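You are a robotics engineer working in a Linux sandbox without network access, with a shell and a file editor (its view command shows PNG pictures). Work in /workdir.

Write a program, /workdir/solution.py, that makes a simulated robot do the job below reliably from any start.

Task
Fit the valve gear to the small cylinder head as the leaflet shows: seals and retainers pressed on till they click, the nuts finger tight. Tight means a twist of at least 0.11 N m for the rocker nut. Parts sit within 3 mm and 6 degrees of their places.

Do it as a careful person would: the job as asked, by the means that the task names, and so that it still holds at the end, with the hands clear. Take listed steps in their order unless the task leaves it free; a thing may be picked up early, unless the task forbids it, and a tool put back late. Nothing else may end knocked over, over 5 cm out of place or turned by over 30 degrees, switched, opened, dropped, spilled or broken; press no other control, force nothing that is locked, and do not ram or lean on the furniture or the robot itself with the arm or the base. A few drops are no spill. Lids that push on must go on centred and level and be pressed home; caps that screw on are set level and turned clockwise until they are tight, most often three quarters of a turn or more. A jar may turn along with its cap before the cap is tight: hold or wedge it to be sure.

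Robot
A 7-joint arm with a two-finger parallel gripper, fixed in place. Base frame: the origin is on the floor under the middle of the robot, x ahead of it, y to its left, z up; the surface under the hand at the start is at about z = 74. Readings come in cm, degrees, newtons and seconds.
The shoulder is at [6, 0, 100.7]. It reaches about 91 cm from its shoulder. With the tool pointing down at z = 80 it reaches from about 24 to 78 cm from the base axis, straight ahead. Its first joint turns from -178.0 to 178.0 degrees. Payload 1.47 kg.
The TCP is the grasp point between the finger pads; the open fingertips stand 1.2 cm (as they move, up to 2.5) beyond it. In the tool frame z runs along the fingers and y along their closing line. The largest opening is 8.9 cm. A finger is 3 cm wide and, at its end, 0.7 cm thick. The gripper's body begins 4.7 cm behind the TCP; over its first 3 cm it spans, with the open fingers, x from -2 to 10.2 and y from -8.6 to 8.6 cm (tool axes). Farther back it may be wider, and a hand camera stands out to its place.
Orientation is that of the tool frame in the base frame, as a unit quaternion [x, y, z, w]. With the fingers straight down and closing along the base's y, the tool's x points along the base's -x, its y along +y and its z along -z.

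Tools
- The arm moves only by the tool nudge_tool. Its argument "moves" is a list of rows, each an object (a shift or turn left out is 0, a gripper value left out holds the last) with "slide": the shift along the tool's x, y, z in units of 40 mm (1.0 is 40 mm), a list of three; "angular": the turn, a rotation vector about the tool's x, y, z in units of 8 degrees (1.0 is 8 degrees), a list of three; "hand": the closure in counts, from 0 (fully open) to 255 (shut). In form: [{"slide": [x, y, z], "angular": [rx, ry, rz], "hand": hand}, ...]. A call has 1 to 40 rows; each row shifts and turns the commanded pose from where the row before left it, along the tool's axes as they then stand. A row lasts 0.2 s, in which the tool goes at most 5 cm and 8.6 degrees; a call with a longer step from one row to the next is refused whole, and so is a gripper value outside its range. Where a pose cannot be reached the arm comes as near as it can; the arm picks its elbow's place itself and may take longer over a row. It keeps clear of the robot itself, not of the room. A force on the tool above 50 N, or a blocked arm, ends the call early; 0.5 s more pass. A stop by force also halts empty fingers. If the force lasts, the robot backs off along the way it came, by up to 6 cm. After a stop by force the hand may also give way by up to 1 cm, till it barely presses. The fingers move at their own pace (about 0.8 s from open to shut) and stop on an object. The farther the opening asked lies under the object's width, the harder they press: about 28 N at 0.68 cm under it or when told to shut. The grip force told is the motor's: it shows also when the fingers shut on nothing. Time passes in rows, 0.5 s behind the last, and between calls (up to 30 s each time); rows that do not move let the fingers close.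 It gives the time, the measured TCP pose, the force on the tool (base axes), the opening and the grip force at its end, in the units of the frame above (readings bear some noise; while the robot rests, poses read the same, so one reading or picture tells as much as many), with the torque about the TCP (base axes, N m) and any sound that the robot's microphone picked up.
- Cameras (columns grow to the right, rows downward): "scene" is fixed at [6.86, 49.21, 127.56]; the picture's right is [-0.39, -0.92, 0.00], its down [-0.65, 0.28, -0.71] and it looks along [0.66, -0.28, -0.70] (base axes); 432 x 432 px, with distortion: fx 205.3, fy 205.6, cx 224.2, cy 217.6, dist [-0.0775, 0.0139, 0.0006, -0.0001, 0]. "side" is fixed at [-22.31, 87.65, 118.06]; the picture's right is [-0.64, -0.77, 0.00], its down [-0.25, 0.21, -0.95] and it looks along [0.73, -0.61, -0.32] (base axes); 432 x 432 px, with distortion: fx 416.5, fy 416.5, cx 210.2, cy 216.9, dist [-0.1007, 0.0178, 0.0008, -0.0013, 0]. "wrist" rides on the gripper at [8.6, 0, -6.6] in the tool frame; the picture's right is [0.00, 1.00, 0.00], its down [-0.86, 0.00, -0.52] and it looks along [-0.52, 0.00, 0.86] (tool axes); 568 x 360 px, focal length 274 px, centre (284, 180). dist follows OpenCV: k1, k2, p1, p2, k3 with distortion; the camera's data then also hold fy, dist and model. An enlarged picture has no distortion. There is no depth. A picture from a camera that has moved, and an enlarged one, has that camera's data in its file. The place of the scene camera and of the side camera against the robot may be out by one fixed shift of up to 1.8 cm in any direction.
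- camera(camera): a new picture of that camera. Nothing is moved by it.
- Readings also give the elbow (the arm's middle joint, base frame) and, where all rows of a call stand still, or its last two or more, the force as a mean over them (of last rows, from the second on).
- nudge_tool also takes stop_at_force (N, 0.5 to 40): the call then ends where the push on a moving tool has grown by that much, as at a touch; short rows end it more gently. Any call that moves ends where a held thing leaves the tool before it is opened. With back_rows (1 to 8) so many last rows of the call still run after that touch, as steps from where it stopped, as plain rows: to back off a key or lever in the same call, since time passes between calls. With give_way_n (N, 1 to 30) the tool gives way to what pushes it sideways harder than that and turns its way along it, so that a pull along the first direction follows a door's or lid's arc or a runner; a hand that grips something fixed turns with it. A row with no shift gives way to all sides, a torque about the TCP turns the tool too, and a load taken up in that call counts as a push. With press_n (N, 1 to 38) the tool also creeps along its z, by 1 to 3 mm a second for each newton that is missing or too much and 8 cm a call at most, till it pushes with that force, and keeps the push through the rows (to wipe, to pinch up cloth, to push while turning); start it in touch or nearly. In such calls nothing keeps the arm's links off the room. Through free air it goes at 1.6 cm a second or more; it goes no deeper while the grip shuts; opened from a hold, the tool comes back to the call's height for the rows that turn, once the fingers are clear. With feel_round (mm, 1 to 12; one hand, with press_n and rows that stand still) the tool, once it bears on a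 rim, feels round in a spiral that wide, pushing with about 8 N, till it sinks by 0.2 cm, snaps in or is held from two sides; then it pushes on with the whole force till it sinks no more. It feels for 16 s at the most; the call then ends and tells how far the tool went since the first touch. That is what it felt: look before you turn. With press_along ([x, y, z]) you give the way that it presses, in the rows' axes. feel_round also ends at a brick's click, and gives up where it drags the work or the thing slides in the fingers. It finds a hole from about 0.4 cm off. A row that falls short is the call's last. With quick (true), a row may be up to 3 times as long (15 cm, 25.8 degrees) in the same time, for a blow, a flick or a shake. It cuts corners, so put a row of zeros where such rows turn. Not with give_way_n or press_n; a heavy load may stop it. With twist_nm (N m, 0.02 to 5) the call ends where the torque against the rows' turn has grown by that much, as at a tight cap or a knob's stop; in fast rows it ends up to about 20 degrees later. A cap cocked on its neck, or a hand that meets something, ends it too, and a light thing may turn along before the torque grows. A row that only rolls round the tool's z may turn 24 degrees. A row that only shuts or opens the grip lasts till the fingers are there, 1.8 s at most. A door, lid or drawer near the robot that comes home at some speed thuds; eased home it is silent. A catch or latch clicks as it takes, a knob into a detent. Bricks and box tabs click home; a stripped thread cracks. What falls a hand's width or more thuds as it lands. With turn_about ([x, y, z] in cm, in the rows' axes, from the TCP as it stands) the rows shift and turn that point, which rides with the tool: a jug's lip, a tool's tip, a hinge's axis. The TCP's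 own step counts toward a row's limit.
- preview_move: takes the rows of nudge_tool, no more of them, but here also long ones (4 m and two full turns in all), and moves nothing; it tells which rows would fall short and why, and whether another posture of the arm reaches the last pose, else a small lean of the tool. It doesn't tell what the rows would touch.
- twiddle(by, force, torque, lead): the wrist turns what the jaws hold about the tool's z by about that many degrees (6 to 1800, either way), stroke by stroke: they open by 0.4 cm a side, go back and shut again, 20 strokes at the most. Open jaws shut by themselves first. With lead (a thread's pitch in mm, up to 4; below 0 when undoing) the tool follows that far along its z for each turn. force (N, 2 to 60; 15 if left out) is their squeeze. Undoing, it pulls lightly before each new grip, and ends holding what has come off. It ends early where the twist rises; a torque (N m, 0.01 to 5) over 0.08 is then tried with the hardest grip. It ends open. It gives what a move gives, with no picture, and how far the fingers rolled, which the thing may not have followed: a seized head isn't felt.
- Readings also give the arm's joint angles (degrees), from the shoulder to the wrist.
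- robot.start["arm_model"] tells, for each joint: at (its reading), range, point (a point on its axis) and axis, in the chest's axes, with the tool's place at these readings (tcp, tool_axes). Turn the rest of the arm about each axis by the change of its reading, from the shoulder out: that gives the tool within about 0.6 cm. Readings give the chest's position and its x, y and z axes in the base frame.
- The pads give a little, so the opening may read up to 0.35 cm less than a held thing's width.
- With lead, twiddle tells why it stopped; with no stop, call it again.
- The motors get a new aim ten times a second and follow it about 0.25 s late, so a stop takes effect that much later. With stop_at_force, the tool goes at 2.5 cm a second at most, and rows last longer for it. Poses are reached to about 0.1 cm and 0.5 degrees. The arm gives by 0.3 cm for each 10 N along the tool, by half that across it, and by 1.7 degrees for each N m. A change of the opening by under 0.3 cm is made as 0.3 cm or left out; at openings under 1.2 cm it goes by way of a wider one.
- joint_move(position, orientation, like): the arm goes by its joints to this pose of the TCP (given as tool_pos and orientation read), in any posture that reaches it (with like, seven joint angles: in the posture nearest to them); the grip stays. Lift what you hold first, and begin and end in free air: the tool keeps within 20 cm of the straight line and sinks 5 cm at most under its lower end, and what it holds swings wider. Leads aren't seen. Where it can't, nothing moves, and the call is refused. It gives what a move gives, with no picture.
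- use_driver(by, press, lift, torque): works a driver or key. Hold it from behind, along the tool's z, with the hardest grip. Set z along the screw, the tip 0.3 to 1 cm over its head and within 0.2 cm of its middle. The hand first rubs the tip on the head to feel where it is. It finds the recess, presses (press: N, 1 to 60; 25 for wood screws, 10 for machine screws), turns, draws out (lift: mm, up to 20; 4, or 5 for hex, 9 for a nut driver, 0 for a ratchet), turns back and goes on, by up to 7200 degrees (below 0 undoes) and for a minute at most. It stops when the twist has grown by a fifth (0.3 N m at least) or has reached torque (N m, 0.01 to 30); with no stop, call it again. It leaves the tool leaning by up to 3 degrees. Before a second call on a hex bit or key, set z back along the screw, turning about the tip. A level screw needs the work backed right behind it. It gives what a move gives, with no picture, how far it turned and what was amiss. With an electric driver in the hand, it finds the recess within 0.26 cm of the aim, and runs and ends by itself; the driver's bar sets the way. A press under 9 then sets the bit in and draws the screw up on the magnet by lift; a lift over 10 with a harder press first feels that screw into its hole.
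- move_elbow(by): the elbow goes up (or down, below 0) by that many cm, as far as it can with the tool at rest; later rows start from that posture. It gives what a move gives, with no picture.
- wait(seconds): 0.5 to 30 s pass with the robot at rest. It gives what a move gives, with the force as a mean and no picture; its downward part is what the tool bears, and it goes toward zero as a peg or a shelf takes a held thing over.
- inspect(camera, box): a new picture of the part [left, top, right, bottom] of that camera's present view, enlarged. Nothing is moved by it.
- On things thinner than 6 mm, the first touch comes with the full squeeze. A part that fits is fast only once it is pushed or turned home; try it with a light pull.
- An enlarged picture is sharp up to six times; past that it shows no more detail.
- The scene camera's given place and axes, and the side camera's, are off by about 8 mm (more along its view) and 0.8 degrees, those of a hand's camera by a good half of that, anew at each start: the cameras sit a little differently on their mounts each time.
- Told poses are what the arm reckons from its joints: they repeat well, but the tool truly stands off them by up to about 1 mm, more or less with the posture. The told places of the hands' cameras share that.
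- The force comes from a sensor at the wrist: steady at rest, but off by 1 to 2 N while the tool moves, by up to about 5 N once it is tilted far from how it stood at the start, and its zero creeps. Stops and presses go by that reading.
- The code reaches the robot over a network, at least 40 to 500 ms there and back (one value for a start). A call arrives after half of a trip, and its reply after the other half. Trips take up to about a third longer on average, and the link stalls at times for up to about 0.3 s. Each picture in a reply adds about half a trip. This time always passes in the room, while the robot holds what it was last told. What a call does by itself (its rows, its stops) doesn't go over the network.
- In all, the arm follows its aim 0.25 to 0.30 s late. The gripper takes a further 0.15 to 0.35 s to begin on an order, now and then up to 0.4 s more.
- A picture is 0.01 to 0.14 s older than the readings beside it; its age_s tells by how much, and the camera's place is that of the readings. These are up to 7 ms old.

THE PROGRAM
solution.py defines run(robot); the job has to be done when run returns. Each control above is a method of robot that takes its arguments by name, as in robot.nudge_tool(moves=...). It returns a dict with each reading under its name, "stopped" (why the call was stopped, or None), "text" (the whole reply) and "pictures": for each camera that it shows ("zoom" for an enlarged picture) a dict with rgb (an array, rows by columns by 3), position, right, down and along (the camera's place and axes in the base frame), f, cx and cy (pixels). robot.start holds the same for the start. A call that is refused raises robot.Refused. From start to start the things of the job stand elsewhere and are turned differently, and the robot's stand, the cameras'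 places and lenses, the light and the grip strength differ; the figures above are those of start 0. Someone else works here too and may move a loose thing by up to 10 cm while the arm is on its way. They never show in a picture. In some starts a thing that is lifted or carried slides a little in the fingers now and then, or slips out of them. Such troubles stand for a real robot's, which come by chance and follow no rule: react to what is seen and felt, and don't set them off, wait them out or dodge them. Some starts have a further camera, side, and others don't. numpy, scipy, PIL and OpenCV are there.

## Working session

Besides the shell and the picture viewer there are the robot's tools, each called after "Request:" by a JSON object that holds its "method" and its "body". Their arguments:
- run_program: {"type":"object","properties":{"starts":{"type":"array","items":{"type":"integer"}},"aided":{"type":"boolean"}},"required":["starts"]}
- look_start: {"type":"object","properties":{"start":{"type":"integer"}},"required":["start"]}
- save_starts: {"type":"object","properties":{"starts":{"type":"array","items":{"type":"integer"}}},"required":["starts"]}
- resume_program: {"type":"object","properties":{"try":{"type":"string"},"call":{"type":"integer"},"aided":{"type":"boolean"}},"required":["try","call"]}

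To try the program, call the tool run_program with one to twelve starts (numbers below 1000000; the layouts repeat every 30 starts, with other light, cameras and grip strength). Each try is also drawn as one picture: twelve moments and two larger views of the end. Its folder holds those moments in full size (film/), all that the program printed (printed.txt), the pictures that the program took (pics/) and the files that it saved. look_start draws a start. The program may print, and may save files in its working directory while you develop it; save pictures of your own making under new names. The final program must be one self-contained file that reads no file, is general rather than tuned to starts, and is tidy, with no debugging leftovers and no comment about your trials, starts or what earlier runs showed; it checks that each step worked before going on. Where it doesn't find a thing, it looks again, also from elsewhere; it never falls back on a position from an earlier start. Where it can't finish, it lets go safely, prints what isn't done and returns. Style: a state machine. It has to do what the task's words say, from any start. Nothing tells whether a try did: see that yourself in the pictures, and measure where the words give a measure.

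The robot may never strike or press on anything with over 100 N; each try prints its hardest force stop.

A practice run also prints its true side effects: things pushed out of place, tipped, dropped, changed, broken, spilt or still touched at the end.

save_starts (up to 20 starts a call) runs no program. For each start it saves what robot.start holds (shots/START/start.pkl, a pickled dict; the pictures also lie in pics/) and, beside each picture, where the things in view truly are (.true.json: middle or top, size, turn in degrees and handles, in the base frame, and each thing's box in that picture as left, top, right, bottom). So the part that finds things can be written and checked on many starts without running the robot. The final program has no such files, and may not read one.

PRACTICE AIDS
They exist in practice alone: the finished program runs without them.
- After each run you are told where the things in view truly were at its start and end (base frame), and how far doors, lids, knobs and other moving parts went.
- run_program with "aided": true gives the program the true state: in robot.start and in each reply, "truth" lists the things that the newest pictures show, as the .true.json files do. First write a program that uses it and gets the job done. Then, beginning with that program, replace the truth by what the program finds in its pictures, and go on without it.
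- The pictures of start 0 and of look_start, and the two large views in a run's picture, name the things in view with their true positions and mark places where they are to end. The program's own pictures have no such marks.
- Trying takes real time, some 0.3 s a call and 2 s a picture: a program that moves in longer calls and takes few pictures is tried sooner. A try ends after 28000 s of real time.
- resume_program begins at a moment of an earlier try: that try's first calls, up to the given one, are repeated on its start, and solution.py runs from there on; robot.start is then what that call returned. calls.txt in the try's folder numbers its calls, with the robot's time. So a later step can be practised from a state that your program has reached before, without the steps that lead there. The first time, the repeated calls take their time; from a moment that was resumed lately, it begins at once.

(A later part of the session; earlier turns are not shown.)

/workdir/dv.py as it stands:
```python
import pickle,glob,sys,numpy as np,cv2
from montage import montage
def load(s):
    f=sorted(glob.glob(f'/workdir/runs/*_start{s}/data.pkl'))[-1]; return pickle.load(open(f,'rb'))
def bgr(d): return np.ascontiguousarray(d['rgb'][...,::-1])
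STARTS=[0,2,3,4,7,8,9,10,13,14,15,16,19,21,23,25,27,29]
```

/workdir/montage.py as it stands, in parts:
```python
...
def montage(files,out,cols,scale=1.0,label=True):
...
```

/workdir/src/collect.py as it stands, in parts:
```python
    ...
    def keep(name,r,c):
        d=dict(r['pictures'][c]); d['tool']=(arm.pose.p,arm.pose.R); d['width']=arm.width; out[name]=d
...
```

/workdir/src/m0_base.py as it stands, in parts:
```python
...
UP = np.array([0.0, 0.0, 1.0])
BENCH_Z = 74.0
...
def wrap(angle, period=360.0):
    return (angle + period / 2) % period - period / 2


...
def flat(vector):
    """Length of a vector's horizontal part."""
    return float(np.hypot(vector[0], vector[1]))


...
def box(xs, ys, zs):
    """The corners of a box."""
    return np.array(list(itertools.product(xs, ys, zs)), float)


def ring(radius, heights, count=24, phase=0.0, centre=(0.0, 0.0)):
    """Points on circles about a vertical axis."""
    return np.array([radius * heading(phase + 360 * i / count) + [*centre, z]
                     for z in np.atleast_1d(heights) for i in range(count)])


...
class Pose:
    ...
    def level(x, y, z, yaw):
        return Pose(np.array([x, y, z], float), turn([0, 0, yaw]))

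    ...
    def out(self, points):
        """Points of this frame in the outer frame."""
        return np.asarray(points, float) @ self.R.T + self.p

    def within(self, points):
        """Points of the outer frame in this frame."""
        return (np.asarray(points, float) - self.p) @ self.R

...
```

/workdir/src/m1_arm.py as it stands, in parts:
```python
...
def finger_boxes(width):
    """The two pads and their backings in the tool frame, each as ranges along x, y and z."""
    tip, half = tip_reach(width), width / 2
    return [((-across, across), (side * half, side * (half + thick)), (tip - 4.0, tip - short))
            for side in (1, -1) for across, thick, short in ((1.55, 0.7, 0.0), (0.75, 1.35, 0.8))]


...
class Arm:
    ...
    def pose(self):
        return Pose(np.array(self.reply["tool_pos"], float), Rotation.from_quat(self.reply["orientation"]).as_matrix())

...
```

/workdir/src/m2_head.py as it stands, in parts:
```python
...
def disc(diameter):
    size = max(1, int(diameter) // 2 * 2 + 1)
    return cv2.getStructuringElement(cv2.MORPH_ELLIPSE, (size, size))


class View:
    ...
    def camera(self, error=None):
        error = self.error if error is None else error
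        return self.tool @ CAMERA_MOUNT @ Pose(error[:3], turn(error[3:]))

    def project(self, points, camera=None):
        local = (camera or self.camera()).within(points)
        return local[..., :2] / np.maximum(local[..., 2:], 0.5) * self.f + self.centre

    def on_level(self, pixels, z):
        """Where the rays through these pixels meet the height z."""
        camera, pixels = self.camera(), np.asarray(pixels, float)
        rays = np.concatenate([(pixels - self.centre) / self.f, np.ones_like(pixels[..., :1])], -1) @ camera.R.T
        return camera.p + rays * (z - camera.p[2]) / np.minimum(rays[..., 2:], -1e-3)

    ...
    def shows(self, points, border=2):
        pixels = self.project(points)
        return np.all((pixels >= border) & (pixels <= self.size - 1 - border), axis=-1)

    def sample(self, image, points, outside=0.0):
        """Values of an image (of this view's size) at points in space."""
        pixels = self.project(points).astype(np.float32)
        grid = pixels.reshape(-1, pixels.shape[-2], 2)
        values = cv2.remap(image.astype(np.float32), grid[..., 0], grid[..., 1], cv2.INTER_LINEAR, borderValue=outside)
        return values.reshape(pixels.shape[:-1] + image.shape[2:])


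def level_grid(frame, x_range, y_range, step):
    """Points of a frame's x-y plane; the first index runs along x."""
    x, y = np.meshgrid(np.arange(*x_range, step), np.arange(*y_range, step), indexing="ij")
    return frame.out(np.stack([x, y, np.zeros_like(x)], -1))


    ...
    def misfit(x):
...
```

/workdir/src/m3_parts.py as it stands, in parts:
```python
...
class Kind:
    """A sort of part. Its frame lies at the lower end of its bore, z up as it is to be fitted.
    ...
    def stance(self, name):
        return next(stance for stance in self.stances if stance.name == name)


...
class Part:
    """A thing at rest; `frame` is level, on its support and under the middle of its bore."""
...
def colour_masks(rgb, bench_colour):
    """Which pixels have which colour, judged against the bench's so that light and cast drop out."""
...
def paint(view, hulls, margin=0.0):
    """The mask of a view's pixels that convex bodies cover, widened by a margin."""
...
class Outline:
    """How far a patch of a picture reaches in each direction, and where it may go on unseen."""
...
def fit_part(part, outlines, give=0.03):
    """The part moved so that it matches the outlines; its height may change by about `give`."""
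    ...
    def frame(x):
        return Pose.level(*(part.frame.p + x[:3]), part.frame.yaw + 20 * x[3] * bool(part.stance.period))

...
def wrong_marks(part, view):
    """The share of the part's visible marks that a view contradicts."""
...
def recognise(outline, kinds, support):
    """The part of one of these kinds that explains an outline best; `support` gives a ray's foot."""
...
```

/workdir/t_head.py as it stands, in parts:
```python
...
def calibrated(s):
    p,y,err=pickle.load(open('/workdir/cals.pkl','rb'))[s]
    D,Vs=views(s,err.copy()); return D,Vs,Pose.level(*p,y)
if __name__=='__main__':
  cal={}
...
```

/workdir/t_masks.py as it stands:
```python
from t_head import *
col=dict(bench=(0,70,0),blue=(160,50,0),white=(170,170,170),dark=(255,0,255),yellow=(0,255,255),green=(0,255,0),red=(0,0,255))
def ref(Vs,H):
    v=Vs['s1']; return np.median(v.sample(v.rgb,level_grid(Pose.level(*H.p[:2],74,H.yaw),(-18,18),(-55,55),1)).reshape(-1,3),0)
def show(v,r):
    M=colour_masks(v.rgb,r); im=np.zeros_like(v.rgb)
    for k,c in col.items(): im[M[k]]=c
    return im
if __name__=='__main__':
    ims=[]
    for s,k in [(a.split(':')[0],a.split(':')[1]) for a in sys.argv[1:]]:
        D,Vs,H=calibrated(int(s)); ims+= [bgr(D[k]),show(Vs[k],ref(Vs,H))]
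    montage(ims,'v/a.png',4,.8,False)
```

View /workdir/v/a.png

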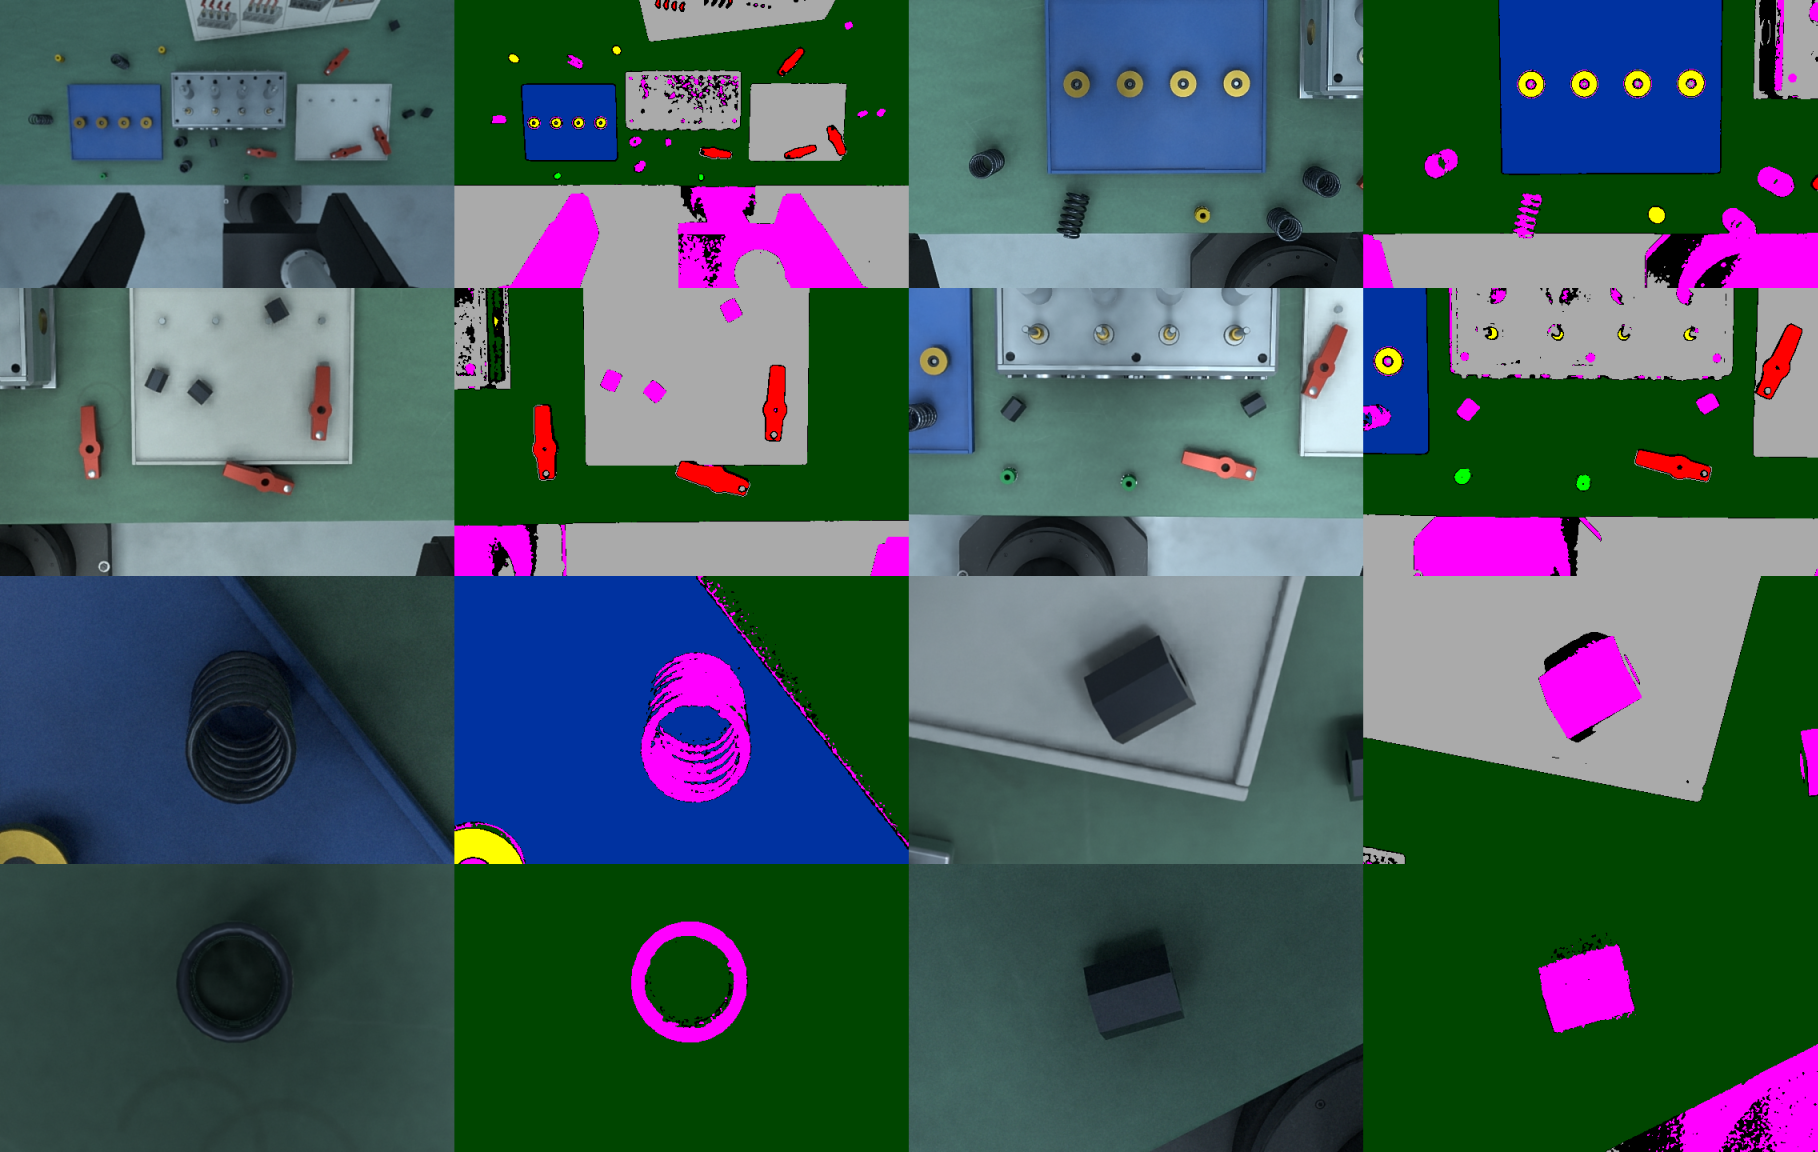

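```bash
cd /workdir; cat > src/m4_scene.py <<'EOF'
# ---------------------------------------------------------------------------------------------
# What stands on the bench
# ---------------------------------------------------------------------------------------------

TRAY_FLOOR, TRAY_RIM, PEG_SEAT = BENCH_Z + 0.8, BENCH_Z + 1.05, BENCH_Z + 1.27
PEGS = {"blue": [(0.0, y, 0) for y in (-8.1, -2.7, 2.7, 8.1)], "white": [(5.2, y, 0) for y in (-8.1, -2.7, 2.7, 8.1)]}
BENCH_DEPTH = 56.0
HEAD_BODY = box((-5.9, 5.9), (-12.7, 12.7), (-6.6, 0.0))
HEAD_FOOT = box((-6.2, 6.2), (-13.0, 13.0), (-6.6, -5.6))


def patches(mask, least):
    """The connected patches of a mask that have at least so many pixels."""
    count, labels, stats, _ = cv2.connectedComponentsWithStats(mask.astype(np.uint8))
    return [labels == i for i in range(1, count) if stats[i, cv2.CC_STAT_AREA] >= least]


def tidy(mask, speck, gap):
    """A mask without its specks and with its gaps closed; both sizes in pixels."""
    mask = cv2.morphologyEx(mask.astype(np.uint8), cv2.MORPH_OPEN, disc(speck))
    return ndimage.binary_fill_holes(cv2.morphologyEx(mask, cv2.MORPH_CLOSE, disc(gap), borderValue=0) | mask)


class Scene:
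    def __init__(self, head, view):
        self.head = head
        self.bench = Pose.level(*head.p[:2], BENCH_Z, head.yaw)
        around = view.sample(view.rgb, level_grid(self.bench, (-16, 16), (-50, 50), 1.0)).reshape(-1, 3)
        self.bench_colour = np.median(around[around[:, 1] > np.maximum(1.15 * around[:, 0], 0.9 * around[:, 2])], 0)
        self.front, self.sides = -20.0, (-60.0, 60.0)
        self.trays, self.leaflet, self.parts = {}, None, []
        self.stacks = [[] for _ in STATIONS]

    def head_hulls(self):
        hulls = [HEAD_BODY, HEAD_FOOT]
        for y, stack in zip(STATIONS, self.stacks):
            hulls += [ring(0.95, (0, 2.5), 12, centre=(STEM_X, y)), ring(0.3, (0, STEM_TIP), 8, centre=(STEM_X, y)),
                      ring(1.3, (0, 5.2), 12, centre=(STUD_X, y)), ring(0.4, (0, STUD_TIP), 8, centre=(STUD_X, y))]
            hulls += [seat(kind, y).out(kind.hull) for kind in stack]
        return [self.head.out(hull) for hull in hulls]

    def hidden(self, view):
        """The pixels in which no part on the bench can be made out."""
        top = box((self.front + 0.1, self.front + BENCH_DEPTH), self.sides, [0])
        tiles = [self.bench.out(box((x, x + BENCH_DEPTH / 4), (y, y + np.ptp(self.sides) / 8), [0]))
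                 for x in np.linspace(top[0, 0], top[-1, 0], 5)[:-1] for y in np.linspace(*self.sides, 9)[:-1]]
        bodies = self.head_hulls() + [view.tool.out(box(*ranges)) for ranges in finger_boxes(view.width)]
        bodies += [self.leaflet.hull] if self.leaflet else []
        ahead = [tile for tile in tiles if view.camera().within(tile)[:, 2].min() > 1]
        return ~paint(view, ahead) | paint(view, bodies, 0.15)

    def tray_under(self, point, margin=0.0):
        inside = [tray for tray in self.trays.values()
                  if (np.abs(tray.frame.within(point))[:2] < TRAY.hull[-1, :2] + margin).all()]
        return inside[0] if inside else None

    def pegs(self, colour):
        return self.trays[colour].frame.out(PEGS[colour]) if colour in self.trays else np.zeros((0, 3))

    def foot(self, view, pixel, kind, stance):
        """Where a thing whose middle is seen at a pixel stands."""
        lift = np.ptp(kind.hull @ stance.axes[2]) / 2
        point = view.on_level(pixel, PEG_SEAT + lift)
        if kind is RETAINER and any(flat(point - peg) < 0.8 for peg in self.pegs("blue")):
            return point - lift * UP
        point = view.on_level(pixel, TRAY_FLOOR + lift)
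        return (point if self.tray_under(point) else view.on_level(pixel, BENCH_Z + lift)) - lift * UP

    def on_rim(self, part):
        """Whether a part may be propped on a tray's rim or pins."""
        hull = part.hull
        if any(self.tray_under(point, 0.15) for point in hull) and not all(self.tray_under(p, -0.5) for p in hull):
            return True
        outline = cv2.convexHull(hull[:, :2].astype(np.float32))
        return any(cv2.pointPolygonTest(outline, pin[:2].tolist(), True) > -0.3 for pin in self.pegs("white"))

    def find_furniture(self, views):
        """Measures the bench's edges, the trays and the leaflet in whole pictures."""
        masks = [colour_masks(view.rgb, self.bench_colour) for view in views]
        grid = level_grid(self.bench, (-30, 10), (-75, 75), 0.1)
        green = np.max([view.sample(mask["bench"], grid) for view, mask in zip(views, masks)], axis=0) > 0.5
        rows, columns = np.flatnonzero(green.sum(axis=1) > 400), np.flatnonzero(green.sum(axis=0) > 60)
        if len(rows) and len(columns):
            self.front, self.sides = -30 + 0.1 * rows[0], (-75 + 0.1 * columns[0], -75 + 0.1 * columns[-1])
        self.trays, self.leaflet, found = {}, None, {}
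        for view, mask in zip(views, masks):
            hidden = self.hidden(view)
            for colour in ("blue", "white"):
                for patch in patches(tidy(mask[colour] & ~hidden, 3, 1), 150 * view.scale(self.bench.p) ** 2):
                    outline = Outline(view, patch, hidden)
                    foot = view.on_level(outline.middle, BENCH_Z)
                    fits = [fit_part(Part(kind, kind.stances[0], Pose.level(*foot, self.bench.yaw)), [outline])
                            for kind in ((TRAY, LEAFLET) if colour == "white" else (TRAY,))]
                    best = min(fits, key=lambda part: part.misfit)
                    if outline.whole.mean() > 0.3:
                        found.setdefault("leaflet" if best.kind is LEAFLET else colour, []).append((best, outline))
        for name, fits in found.items():
            first = min(fits, key=lambda fit: fit[0].misfit - fit[1].whole.mean())[0]
            thing = fit_part(first, [outline for part, outline in fits if flat(part.frame.p - first.frame.p) < 3])
            if name == "leaflet":
                self.leaflet = thing
            else:
                self.trays[name] = thing

    def detect(self, view):
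        """The loose parts in a view, each with its outline."""
        masks, hidden = colour_masks(view.rgb, self.bench_colour), self.hidden(view)
        scale, found = view.scale(view.on_level(view.size / 2, BENCH_Z)), []
        for colour in ("yellow", "red", "green", "dark"):
            kinds = [kind for kind in KINDS if kind.colour == colour]
            mask = tidy(masks[colour] & ~hidden, 3 + 2 * (scale > 35), (0.55 if colour == "dark" else 0.35) * scale)
            for patch in patches(mask, 0.9 * scale ** 2):
                found += self.explain(view, patch, hidden, kinds)
            hidden = hidden | paint(view, [part.hull for part, _ in found if part.kind in kinds], 0.05)
        return found

    def explain(self, view, patch, hidden, kinds):
        """Reads a patch as one part or, if that fits badly, as two that touch."""
        outline = Outline(view, patch, hidden)
        if outline.whole.mean() < 0.35:
            return []
        best = [(recognise(outline, kinds, self.foot), outline)]
        if best[0][0].misfit < 0.25:
            return best
        pixels = np.argwhere(patch)
        along = (pixels - pixels.mean(axis=0)) @ np.linalg.eigh(np.cov(pixels.T))[1][:, 1]
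        for share in (25, 37, 50, 63, 75):
            half = np.zeros_like(patch)
            half[tuple(pixels[along < np.percentile(along, share)].T)] = True
            outlines = [Outline(view, one, hidden | patch & ~one) for one in (half, patch & ~half)]
            pair = [(recognise(outline, kinds, self.foot), outline) for outline in outlines]
            if sum(part.misfit for part, _ in pair) + 0.1 < sum(part.misfit for part, _ in best) + 0.1 * (len(best) - 1):
                best = pair
        return best

    def update(self, view):
        """Brings the list of loose parts in line with a view; gives what the view shows."""
        found, hidden = self.detect(view), self.hidden(view)
        for known in list(self.parts):
            same = [(part, outline) for part, outline in found
                    if part.kind.colour == known.kind.colour and flat(part.frame.p - known.frame.p) < 1.4]
            if same and same[0][1].whole.mean() < 0.75 and known.misfit < 0.15:
                found[found.index(same[0])] = known, same[0][1]
            elif same:
                same[0][0].tries = known.tries
            if same or (view.shows(known.hull).all() and view.sample(hidden, known.hull).mean() < 0.2):
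                self.parts.remove(known)
        self.parts += [part for part, _ in found]
        return found


def seat(kind, y):
    """Where a fitted part sits at the station y, in the head's frame."""
    x, z = {SPRING: (STEM_X, 0.0), RETAINER: (STEM_X, 4.1), ROCKER: (STUD_X, 5.2), NUT: (STUD_X, 6.8)}.get(
        kind, (STEM_X, 1.0))
    return Pose.level(x, y, z, 0)


EOF
cat > t_scene.py <<'EOF'
from t_head import *
def build(s):
    D,Vs,H=calibrated(s); S=Scene(H,Vs['s1']); S.find_furniture([Vs[k] for k in ('s0','s1','s2','over')]); return D,Vs,H,S
def draw(v,S,parts=None):
    im=np.ascontiguousarray(v.rgb[...,::-1]); h=S.hidden(v); im[h]=im[h]//2+np.array([40,0,40],np.uint8)
    for p in (S.parts+list(S.trays.values()) if parts is None else parts):
        c=cv2.convexHull(np.clip(v.project(p.hull),-3000,3000).astype(np.float32)); cv2.polylines(im,[(c*8).astype(np.int32)],True,(255,255,255),1,cv2.LINE_AA,3)
        cv2.putText(im,f"{p.kind.name[:3]} {p.stance.name} {p.misfit:.2f}",tuple(int(a) for a in v.project(p.middle)+[8,0]),0,.35,(0,255,255))
    return im
if __name__=='__main__':
  ims=[]
  for s in STARTS:
    t0=time.time(); D,Vs,H,S=build(s); t1=time.time()
    for k in ('s0a','s0b','s1a','s1b','s2a','s2b'): S.update(Vs[k])
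    f=lambda p:(np.r_[S.bench.within(p.frame.p),wrap(p.frame.yaw-H.yaw)].round(1).tolist(),round(p.misfit,2)) if p else None
    print(s,round(S.front,1),np.round(S.sides,1),[f(t) for t in S.trays.values()],f(S.leaflet),[sum(p.kind is k for p in S.parts) for k in KINDS],round(t1-t0,1),round(time.time()-t1,1),'worst',round(max(p.misfit for p in S.parts),2))
    if s in (0,23,8): ims+=[draw(Vs[k],S) for k in ('over','s0','s2')]
  montage(ims,'v/a.png',3,1,False)
EOF
python3 t_scene.py
```

```text
0 -21.1 [-60.8  60.7] [([-5.0, -27.9, 0.2, 0.2], 1.1), ([-5.0, 28.0, -0.3, 0.1], 0.12)] ([17.2, -12.8, 0.0, 6.7], 0.1) [2, 2, 4, 4, 4, 4] 0.4 1.3 worst 0.19
2 -20.9 [-60.8  60.7] [([-5.3, -32.3, 0.1, 0.1], 0.15), ([-5.0, 28.0, -0.3, 0.0], 0.13)] ([19.2, -1.6, 0.4, 1.4], 0.18) [2, 2, 5, 4, 4, 3] 0.4 1.4 worst 0.16
3 -20.9 [-60.7  60.8] [([-0.8, -29.2, 0.2, -11.8], 0.12), ([-6.9, 29.4, -0.3, 2.5], 0.11)] ([20.8, -0.9, 0.0, 2.7], 1.23) [2, 2, 2, 4, 4, 5] 0.4 2.6 worst 0.26
4 -21.1 [-60.8  60.9] [([-3.8, 32.0, -0.3, 1.1], 0.17), ([-5.0, -27.9, 0.1, -0.2], 0.12)] ([21.4, 5.5, 0.0, 5.4], 0.26) [2, 2, 3, 4, 4, 5] 0.4 1.6 worst 0.17
7 -21.2 [-60.9  60.8] [([-5.0, -27.9, 0.2, -0.0], 0.18), ([-5.4, 28.9, -0.3, 4.4], 0.17)] ([22.8, -0.6, -0.0, -8.0], 0.54) [2, 2, 4, 4, 4, 4] 0.4 1.6 worst 0.18
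8 -21.0 [-60.8  60.8] [([-5.0, -28.0, 0.1, -0.3], 0.12), ([-5.0, 28.0, -0.2, 0.0], 0.1)] None [2, 2, 4, 4, 4, 4] 0.4 1.5 worst 0.17
9 -20.9 [-60.8  60.9] [([-5.0, -28.0, 0.3, -0.2], 0.13), ([-5.0, 28.1, -0.3, -0.1], 0.1)] ([19.2, -4.2, 0.0, -4.9], 0.38) [2, 2, 3, 4, 4, 5] 0.4 3.2 worst 0.29
10 -20.9 [-60.9  60.9] [([-5.1, -28.1, 0.0, 0.5], 1.37), ([5.1, 29.5, -0.4, 5.5], 0.14)] ([20.7, -7.3, -0.0, -20.7], 1.41) [2, 2, 3, 4, 3, 4] 0.4 1.5 worst 0.19
13 -20.9 [-60.7  60.8] [([4.2, -28.4, 0.2, -4.8], 0.12), ([-5.0, 28.0, -0.4, -0.2], 0.15)] ([20.2, -3.4, 0.0, 5.6], 0.08) [2, 2, 2, 4, 4, 6] 0.4 2.0 worst 0.26
14 -21.0 [-60.8  60.9] [([-5.0, -28.0, 0.1, -0.0], 0.12), ([-5.0, 28.1, -0.3, 0.0], 0.1)] ([19.8, 4.2, 0.0, 7.9], 0.64) [2, 2, 3, 4, 4, 5] 0.4 2.6 worst 0.34
15 -21.0 [-60.8  60.8] [([-5.0, -28.0, 0.1, -0.2], 0.12), ([-6.9, 27.7, -0.4, 1.6], 0.12)] ([20.0, 7.5, 0.0, 3.3], 1.01) [2, 2, 4, 4, 5, 4] 0.5 1.4 worst 0.17
16 -20.9 [-60.9  60.8] [([-5.0, -28.0, 0.2, -0.3], 0.13), ([-5.0, 28.0, -0.1, 0.2], 0.12)] ([16.1, 8.3, -0.0, 9.4], 0.55) [2, 2, 3, 4, 4, 5] 0.5 1.9 worst 0.28
19 -21.0 [-60.7  60.6] [([-5.0, -27.9, 0.2, 0.2], 0.12), ([-5.0, 28.0, -0.2, -0.2], 0.12)] ([14.3, 12.0, 0.0, -4.1], 2.04) [2, 2, 3, 4, 4, 4] 0.5 1.5 worst 0.17
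21 -20.9 [-60.8  60.8] [([-4.2, -27.5, 0.3, 0.9], 0.28), ([-5.0, 28.0, -0.3, -0.0], 0.14)] None [2, 2, 4, 4, 6, 4] 0.4 1.9 worst 0.18
23 -21.0 [-60.8  60.8] [([-5.0, -28.0, 0.1, 0.1], 0.09), ([-5.0, 28.0, -0.3, -0.0], 0.13)] ([16.4, -13.2, -0.0, 15.6], 0.66) [2, 2, 4, 4, 4, 4] 0.4 1.5 worst 0.15
25 -21.0 [-60.8  60.8] [([-5.0, -27.9, 0.2, -0.1], 0.11), ([-5.0, 28.1, -0.3, -0.1], 0.11)] ([10.9, -0.8, 0.1, 1.7], 0.81) [2, 2, 4, 4, 4, 4] 0.5 1.5 worst 0.15
27 -21.1 [-60.8  60.8] [([-5.0, -27.9, 0.3, 0.0], 0.11), ([-5.0, 27.9, -0.1, 0.3], 0.13)] ([15.7, 11.6, 0.0, -8.1], 1.02) [2, 2, 4, 4, 4, 4] 0.5 1.7 worst 0.18
29 -21.0 [-60.8  60.7] [([-5.0, -28.0, 0.1, -0.1], 0.13), ([-5.0, 28.0, -0.3, -0.1], 0.14)] ([15.9, -7.3, 0.0, 20.0], 0.52) [2, 2, 3, 4, 4, 5] 0.4 1.9 worst 0.36
```

View /workdir/v/a.png

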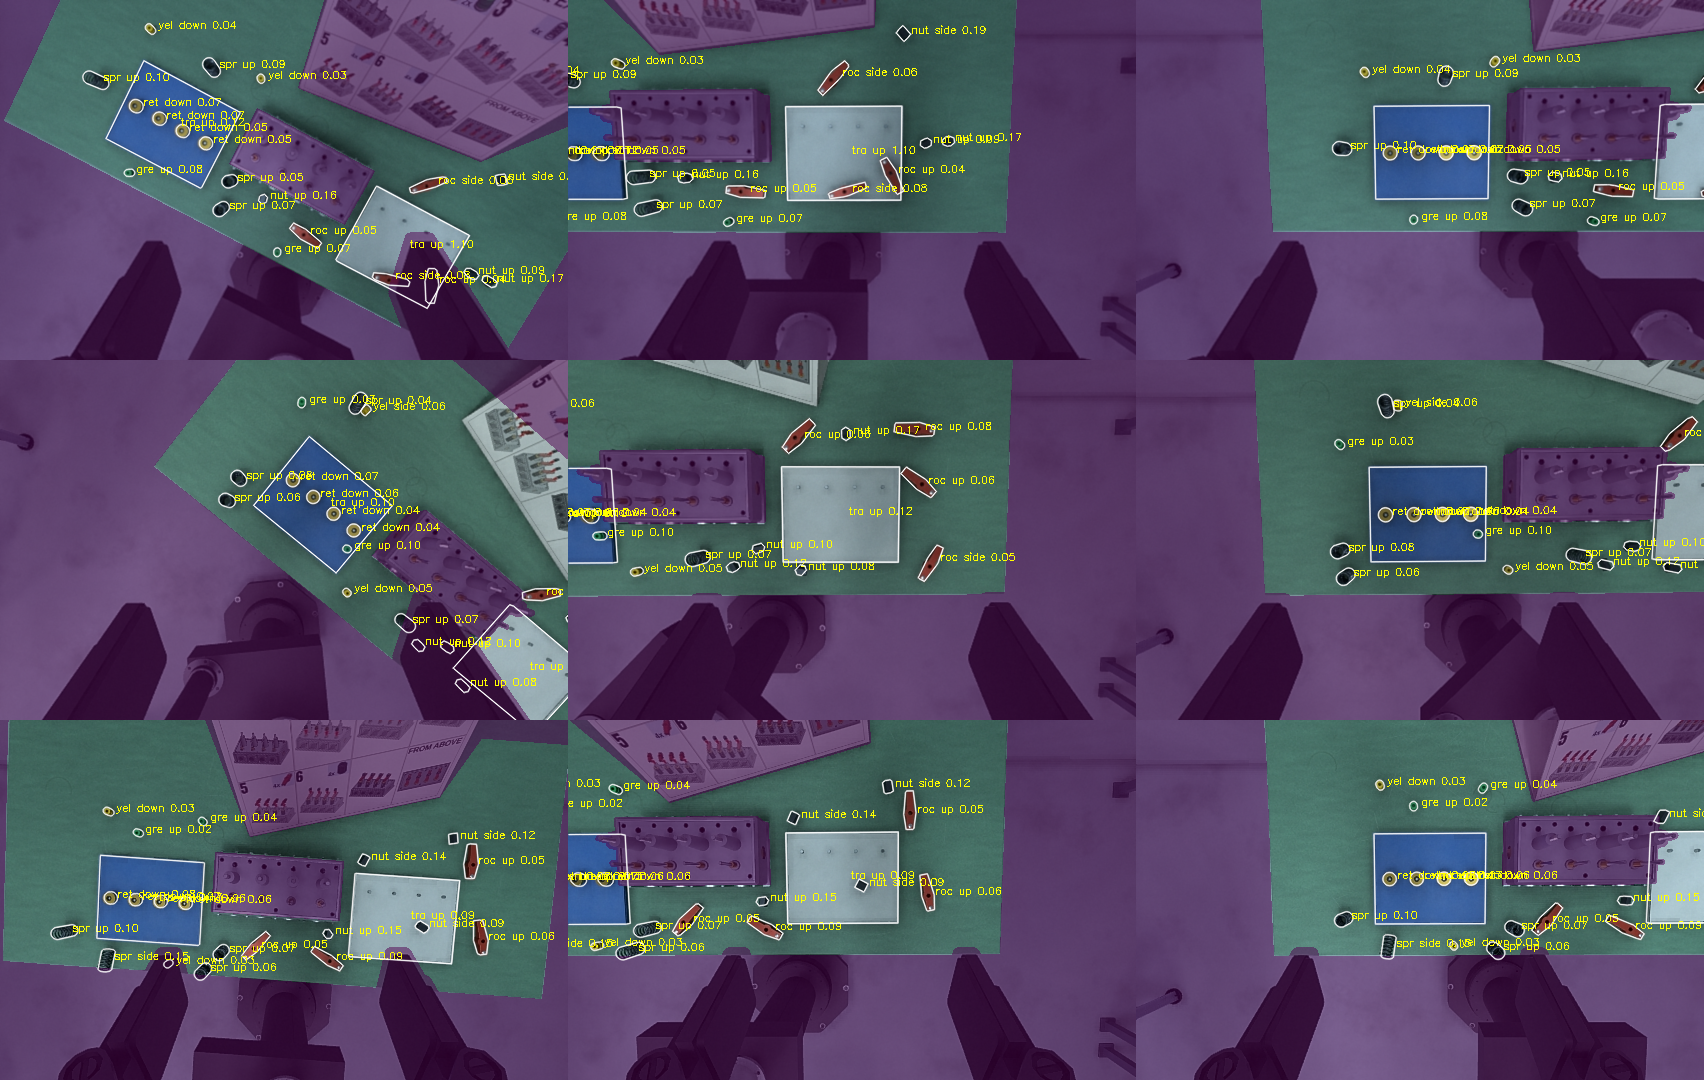

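```bash
cd /workdir; cat > t_closefit.py <<'EOF'
from t_scene import *
import collections
def expect(t):
    n=t['name']; k='seal' if 'seal' in n else 'retainer' if 'retainer' in n else 'nut' if 'nut' in n else 'rocker' if 'arm' in n else 'spring'
    return k,('up' if t['tilt']<45 else 'side' if t['tilt']<135 else 'down')
R=collections.defaultdict(list); bad=[]; keep=collections.defaultdict(list)
for s in STARTS:
    D,Vs,H,S=build(s)
    for k,d in D.items():
        if not(isinstance(d,dict) and 'part' in d): continue
        t=d['part']; v=Vs[k]; P=np.array(t['centre']); e=expect(t)
        F=[f for f in S.detect(v) if flat(f[0].middle-P)<1.6]
        if not F: print(s,k,e,'none'); bad.append(draw(v,S,[])); continue
        p,o=F[0]; mid=p.pose.out([-.72*(p.kind is ROCKER),0,p.kind.height/2]); r=o.misfit(p.hull)[o.whole]
        ok=e[0] in p.kind.name and e[1]==p.stance.name
        yawerr=wrap(p.frame.yaw-t['yaw']-90,360 if e[0]=='rocker' else 180) if e[1]=='side' or e[0]=='rocker' else 0
        if not ok or p.misfit>.12 or abs(yawerr)>8 or flat(mid-P)>.25: print(s,k,e,t['tilt'],p.kind.name,p.stance.name,round(p.misfit,2),round(wrong_marks(p,v),2),'yaw',round(yawerr),(mid-P).round(2),'rim',S.on_rim(p)); bad.append(draw(v,S,[p]))
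        if ok and not S.on_rim(p): R[e].append([*(v.tool.R.T@(mid-P))[:2],(mid-P)[2],p.misfit,r.mean(),wrong_marks(p,v),yawerr]); keep[e].append((p,o))
for e,a in R.items(): a=np.array(a); print(e,len(a),np.median(a,0).round(3),a.std(0).round(3))
if bad: montage(bad[:20],'v/a.png',5,.6,False)
EOF
python3 t_closefit.py | cut -c1-170 | tail -70
```

```text
8 p5 ('nut', 'side') 90 nut side 0.04 0.12 yaw 10 [-0.02  0.01 -0.  ] rim False
8 p10 ('retainer', 'up') 0 retainer down 0.01 0.25 yaw 0 [-0.1  -0.12 -0.05] rim False
9 p0 ('rocker', 'up') 0 rocker arm down 0.03 0.54 yaw -180 [-0.11 -0.05 -0.03] rim False
9 p1 ('rocker', 'up') 0 rocker arm down 0.03 0.53 yaw 180 [-0.    0.03 -0.03] rim True
9 p3 ('nut', 'side') 90 nut side 0.03 0.21 yaw 11 [ 0.03  0.04 -0.  ] rim False
9 p4 ('nut', 'side') 90 nut side 0.03 0.03 yaw 11 [ 0.04  0.04 -0.  ] rim False
9 p5 ('rocker', 'up') 0 rocker arm side 0.06 0.25 yaw -3 [ 0.19 -0.13  0.27] rim False
9 p12 ('retainer', 'up') 0 retainer down 0.01 0.25 yaw 0 [ 0.    0.26 -0.06] rim False
10 p1 ('nut', 'side') 90 nut side 0.06 0.26 yaw 11 [-0.01 -0.09 -0.  ] rim False
10 p5 ('nut', 'side') 90 nut side 0.1 0.13 yaw 9 [ 0.02 -0.02 -0.01] rim False
10 p12 ('retainer', 'up') 0 retainer down 0.01 0.25 yaw 0 [-0.2  -0.09 -0.05] rim False
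13 p1 ('rocker', 'side') 90 rocker arm side 0.04 0.25 yaw -91 [0.05 0.11 0.06] rim False
13 p3 ('nut', 'side') 90 nut side 0.04 0.5 yaw 19 [ 0.02 -0.04 -0.  ] rim False
13 p4 ('nut', 'side') 90 nut side 0.12 0.44 yaw 12 [ 0.01 -0.18 -0.01] rim False
13 p11 ('retainer', 'up') 0 retainer down 0.01 0.25 yaw 0 [ 0.09 -0.28 -0.06] rim False
14 p1 ('rocker', 'up') 12 rocker arm side 0.12 0.25 yaw 3 [-0.07 -0.25 -0.1 ] rim True
14 p2 ('nut', 'side') 90 nut side 0.05 0.08 yaw 11 [ 0.16 -0.11 -0.  ] rim False
14 p3 ('rocker', 'up') 0 rocker arm side 0.07 0.25 yaw 2 [ 0.12 -0.06  0.27] rim False
14 p5 ('nut', 'side') 90 nut side 0.03 0.23 yaw 11 [ 0.11 -0.16 -0.  ] rim False
14 p12 ('retainer', 'up') 0 retainer down 0.01 0.25 yaw 0 [-0.02 -0.12 -0.06] rim False
15 p0 ('nut', 'side') 90 nut side 0.04 0.06 yaw 11 [ 0.01 -0.03 -0.  ] rim False
15 p1 ('nut', 'side') 90 nut side 0.12 0.22 yaw 11 [ 0.   -0.16 -0.01] rim False
15 p2 ('rocker', 'up') 0 rocker arm side 0.06 0.25 yaw 178 [0.2  0.11 0.27] rim False
15 p4 ('rocker', 'up') 0 rocker arm side 0.07 0.25 yaw 0 [-0.11 -0.12  0.27] rim False
15 p5 ('rocker', 'up') 14 rocker arm side 0.05 0.25 yaw -2 [ 0.01 -0.18 -0.12] rim True
15 p7 ('nut', 'side') 90 nut side 0.06 0.2 yaw 11 [-0.01 -0.06 -0.01] rim False
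15 p10 ('retainer', 'up') 0 retainer down 0.01 0.25 yaw 0 [-0.06 -0.16 -0.06] rim False
16 p5 ('nut', 'side') 90 nut side 0.06 0.17 yaw 11 [-0.11 -0.09 -0.  ] rim False
16 p6 ('nut', 'side') 90 nut side 0.03 0.16 yaw 11 [-0.04 -0.   -0.  ] rim False
16 p11 ('retainer', 'up') 0 retainer down 0.02 0.25 yaw 0 [-0.04 -0.25 -0.05] rim False
19 p2 ('rocker', 'up') 15 rocker arm down 0.07 0.68 yaw 0 [-0.23 -0.15 -0.5 ] rim True
19 p3 ('nut', 'side') 90 nut side 0.05 0.41 yaw 10 [-0.12  0.02 -0.  ] rim False
19 p6 ('nut', 'side') 90 nut side 0.09 0.14 yaw 10 [-0.03  0.04 -0.01] rim False
19 p12 ('retainer', 'up') 0 retainer down 0.01 0.25 yaw 0 [-0.24 -0.17 -0.05] rim False
21 p2 ('rocker', 'up') 17 rocker arm up 0.09 0.2 yaw 2 [-0.09 -0.35 -0.4 ] rim True
21 p3 ('nut', 'side') 90 nut side 0.1 0.31 yaw 15 [ 0.08 -0.15 -0.01] rim False
21 p4 ('nut', 'side') 90 nut side 0.1 0.46 yaw 10 [-0.04 -0.15 -0.01] rim False
21 p9 ('spring', 'up') 0 spring up 0.17 0.25 yaw 0 [ 0.12 -0.05  0.01] rim False
21 p11 ('retainer', 'up') 0 retainer down 0.02 0.25 yaw 0 [-0.07 -0.23 -0.05] rim False
23 p0 ('rocker', 'up') 0 rocker arm side 0.06 0.25 yaw -3 [ 0.05 -0.07  0.27] rim False
23 p1 ('rocker', 'up') 0 rocker arm side 0.07 0.25 yaw 178 [-0.04  0.19  0.27] rim False
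23 p2 ('nut', 'side') 90 nut side 0.05 0.16 yaw 11 [-0.03  0.14 -0.  ] rim False
23 p4 ('nut', 'side') 90 nut side 0.04 0.17 yaw 11 [-0.06  0.1  -0.  ] rim False
23 p5 ('rocker', 'up') 0 rocker arm side 0.05 0.25 yaw 179 [-0.01  0.23  0.27] rim False
23 p10 ('retainer', 'up') 0 retainer down 0.2 0.25 yaw 0 [-0.17 -0.12 -0.06] rim False
25 p1 ('nut', 'side') 90 nut side 0.07 0.09 yaw 20 [-0.01  0.02 -0.  ] rim True
25 p3 ('rocker', 'up') 12 rocker arm side 0.06 0.25 yaw -4 [-0.25  0.09 -0.11] rim True
25 p4 ('nut', 'side') 90 nut side 0.04 0.06 yaw 10 [-0.01 -0.05 -0.  ] rim False
25 p5 ('nut', 'side') 90 nut side 0.04 0.14 yaw 10 [-0.09  0.04 -0.  ] rim False
25 p11 ('retainer', 'up') 0 retainer down 0.02 0.25 yaw 0 [ 0.05 -0.19 -0.05] rim False
27 p0 ('rocker', 'up') 0 rocker arm up 0.02 0.33 yaw 0 [-0.14  0.24 -0.03] rim False
27 p2 ('nut', 'side') 90 nut side 0.05 0.19 yaw 11 [-0.    0.06 -0.  ] rim False
27 p5 ('rocker', 'up') none
27 p7 ('spring', 'up') 0 spring side 0.37 0.25 yaw 0 [-0.51  0.35 -0.93] rim True
27 p8 ('spring', 'up') 0 spring up 0.22 0.25 yaw 0 [-0.03  0.03  0.01] rim False
27 p10 ('spring', 'up') 0 spring up 0.14 0.25 yaw 0 [-0.07 -0.07 -0.01] rim True
29 p2 ('nut', 'side') 90 nut side 0.11 0.09 yaw 11 [-0.21 -0.05 -0.01] rim False
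29 p4 ('rocker', 'up') 0 rocker arm up 0.02 0.05 yaw -1 [-0.28  0.01 -0.03] rim False
29 p6 ('nut', 'side') 90 nut side 0.04 0.29 yaw 10 [-0.02 -0.06 -0.  ] rim False
29 p9 ('retainer', 'up') 0 retainer down 0.01 0.25 yaw 0 [-0.2  -0.17 -0.05] rim False
29 p10 ('spring', 'up') 0 spring up 0.12 0.25 yaw 0 [ 0.12 -0.06  0.01] rim False
('nut', 'side') 35 [-0.014  0.023 -0.004  0.052  0.044  0.167 10.767] [0.076 0.082 0.002 0.031 0.029 0.119 5.872]
('rocker', 'up') 33 [-0.095  0.01  -0.028  0.031  0.012  0.279  0.116] [0.107 0.086 0.006 0.009 0.018 0.162 0.551]
('spring', 'up') 64 [-0.012  0.007 -0.     0.023  0.004  0.25   0.   ] [0.064 0.055 0.005 0.042 0.041 0.    0.   ]
('seal', 'up') 46 [-0.071 -0.004 -0.037  0.026  0.02   0.06   0.   ] [0.046 0.064 0.001 0.008 0.015 0.024 0.   ]
('seal', 'down') 5 [-0.065  0.003 -0.035  0.013 -0.     0.     0.   ] [0.049 0.088 0.002 0.03  0.032 0.012 0.   ]
('seal', 'side') 1 [-0.023 -0.023 -0.028  0.049 -0.023  0.061  0.097] [0. 0. 0. 0. 0. 0. 0.]
('spring', 'side') 2 [-0.081 -0.093 -0.032  0.093  0.075  0.25   1.156] [0.043 0.052 0.004 0.004 0.004 0.    1.058]
('rocker', 'side') 1 [  0.06   -0.115   0.064   0.037   0.015   0.25  -91.129] [0. 0. 0. 0. 0. 0. 0.]
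('retainer', 'up') 1 [-0.051 -0.101 -0.056  0.011  0.009  0.25   0.   ] [0. 0. 0. 0. 0. 0. 0.]
```

```bash
cd /workdir; cat > t_dims.py <<'EOF'
from t_scene import *
import collections
def expect(t):
    n=t['name']; k='seal' if 'seal' in n else 'retainer' if 'retainer' in n else 'nut' if 'nut' in n else 'rocker' if 'arm' in n else 'spring'
    return k,('up' if t['tilt']<45 else 'side' if t['tilt']<135 else 'down')
keep=collections.defaultdict(list)
for s in STARTS:
    D,Vs,H,S=build(s)
    for k,d in D.items():
        if not(isinstance(d,dict) and 'part' in d): continue
        t=d['part']; v=Vs[k]; P=np.array(t['centre']); e=expect(t)
        F=[f for f in S.detect(v) if flat(f[0].middle-P)<1.6]
        if not F or t['tilt'] not in (0,90,180): continue
        p,o=F[0]; kind=p.kind
        if e[0] not in kind.name: continue
        z=t['foot_top_z'][0]; z=74 if z<74.3 else 74.8 if z<75 else 75.27
        c=[fit_part(Part(kind,st,Pose.level(*p.frame.p[:2],z,y)),[o],.005) for st in kind.stances if st.name==e[1] for y in ([t['yaw']+90] if e==('rocker','up') else [p.frame.yaw,p.frame.yaw+180])]
        q=min(c,key=lambda a:a.misfit+.1*wrong_marks(a,v))
        if q.misfit<.07 or e[1]=='side' and e[0]!='nut': keep[e[0]].append((q,o,P))
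M={'seal':([.77,.85,.72,1.33],lambda a:np.r_[ring(a[0],(0,a[1])),ring(a[2],a[3])]),
 'nut':([.925,2.0],lambda a:ring(a[0],(0,a[1]),6,30)),
 'spring':([1.28,.2,1.15,4.4],lambda a:np.r_[ring(a[0],(a[1],a[3]-a[1])),ring(a[2],(0,a[3]))]),
 'retainer':([.9,1.34,.6,.95],lambda a:np.r_[ring(a[0],0),ring(a[1],(a[2],a[3]))]),
 'rocker':([1.07,1.55,3.08,.67,.3,1.25,-4.32,.67,0,1.0,-.72],lambda a:np.r_[ring(a[0],(0,a[1])),box([a[2]],(-a[3],a[3]),a[4:6]),box([a[6]],(-a[7],a[7]),a[8:10])])}
for name,(a0,f) in M.items():
    L=keep[name]; n=len(a0)
    def mis(x):
        a=x[:n]; kind=Kind('x','',f(a)); r=[(a-a0)*.05]
        for i,(q,o,P) in enumerate(L):
            d=x[n+3*i:n+3*i+3]; p=Part(kind,q.stance,Pose.level(*(q.frame.p+[d[0],d[1],0]),q.frame.yaw+d[2]*20))
            w=3 if q.stance.name=='side' and name!='nut' else 1
            mid=p.pose.out([a[10] if name=='rocker' else 0,0,kind.height/2])
            r+=[w*o.misfit(p.hull),(mid-P)[:2]*1.0,[d[2]*.01]]
        return np.concatenate(r)
    fit=least_squares(mis,np.r_[a0,np.zeros(3*len(L))],loss='soft_l1',f_scale=.05,max_nfev=12); print(name,len(L),fit.x[:n].round(3),np.sqrt(np.mean(fit.fun**2)).round(3))
EOF
python3 t_dims.py; python3 t_masks.py 27:p5 27:p7 27:p8 23:p10 21:p9 13:p4 29:p2 10:p5
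```

```text
seal 51 [0.765 1.002 0.645 1.377] 0.035
nut 23 [0.901 1.943] 0.026
spring 53 [1.27  0.228 0.854 4.495] 0.049
retainer 17 [0.964 1.331 0.942 0.867] 0.015
rocker 53 [ 1.046  1.689  3.032  0.646  0.599  1.388 -4.379  0.618  0.277  1.174 -0.673] 0.037
```

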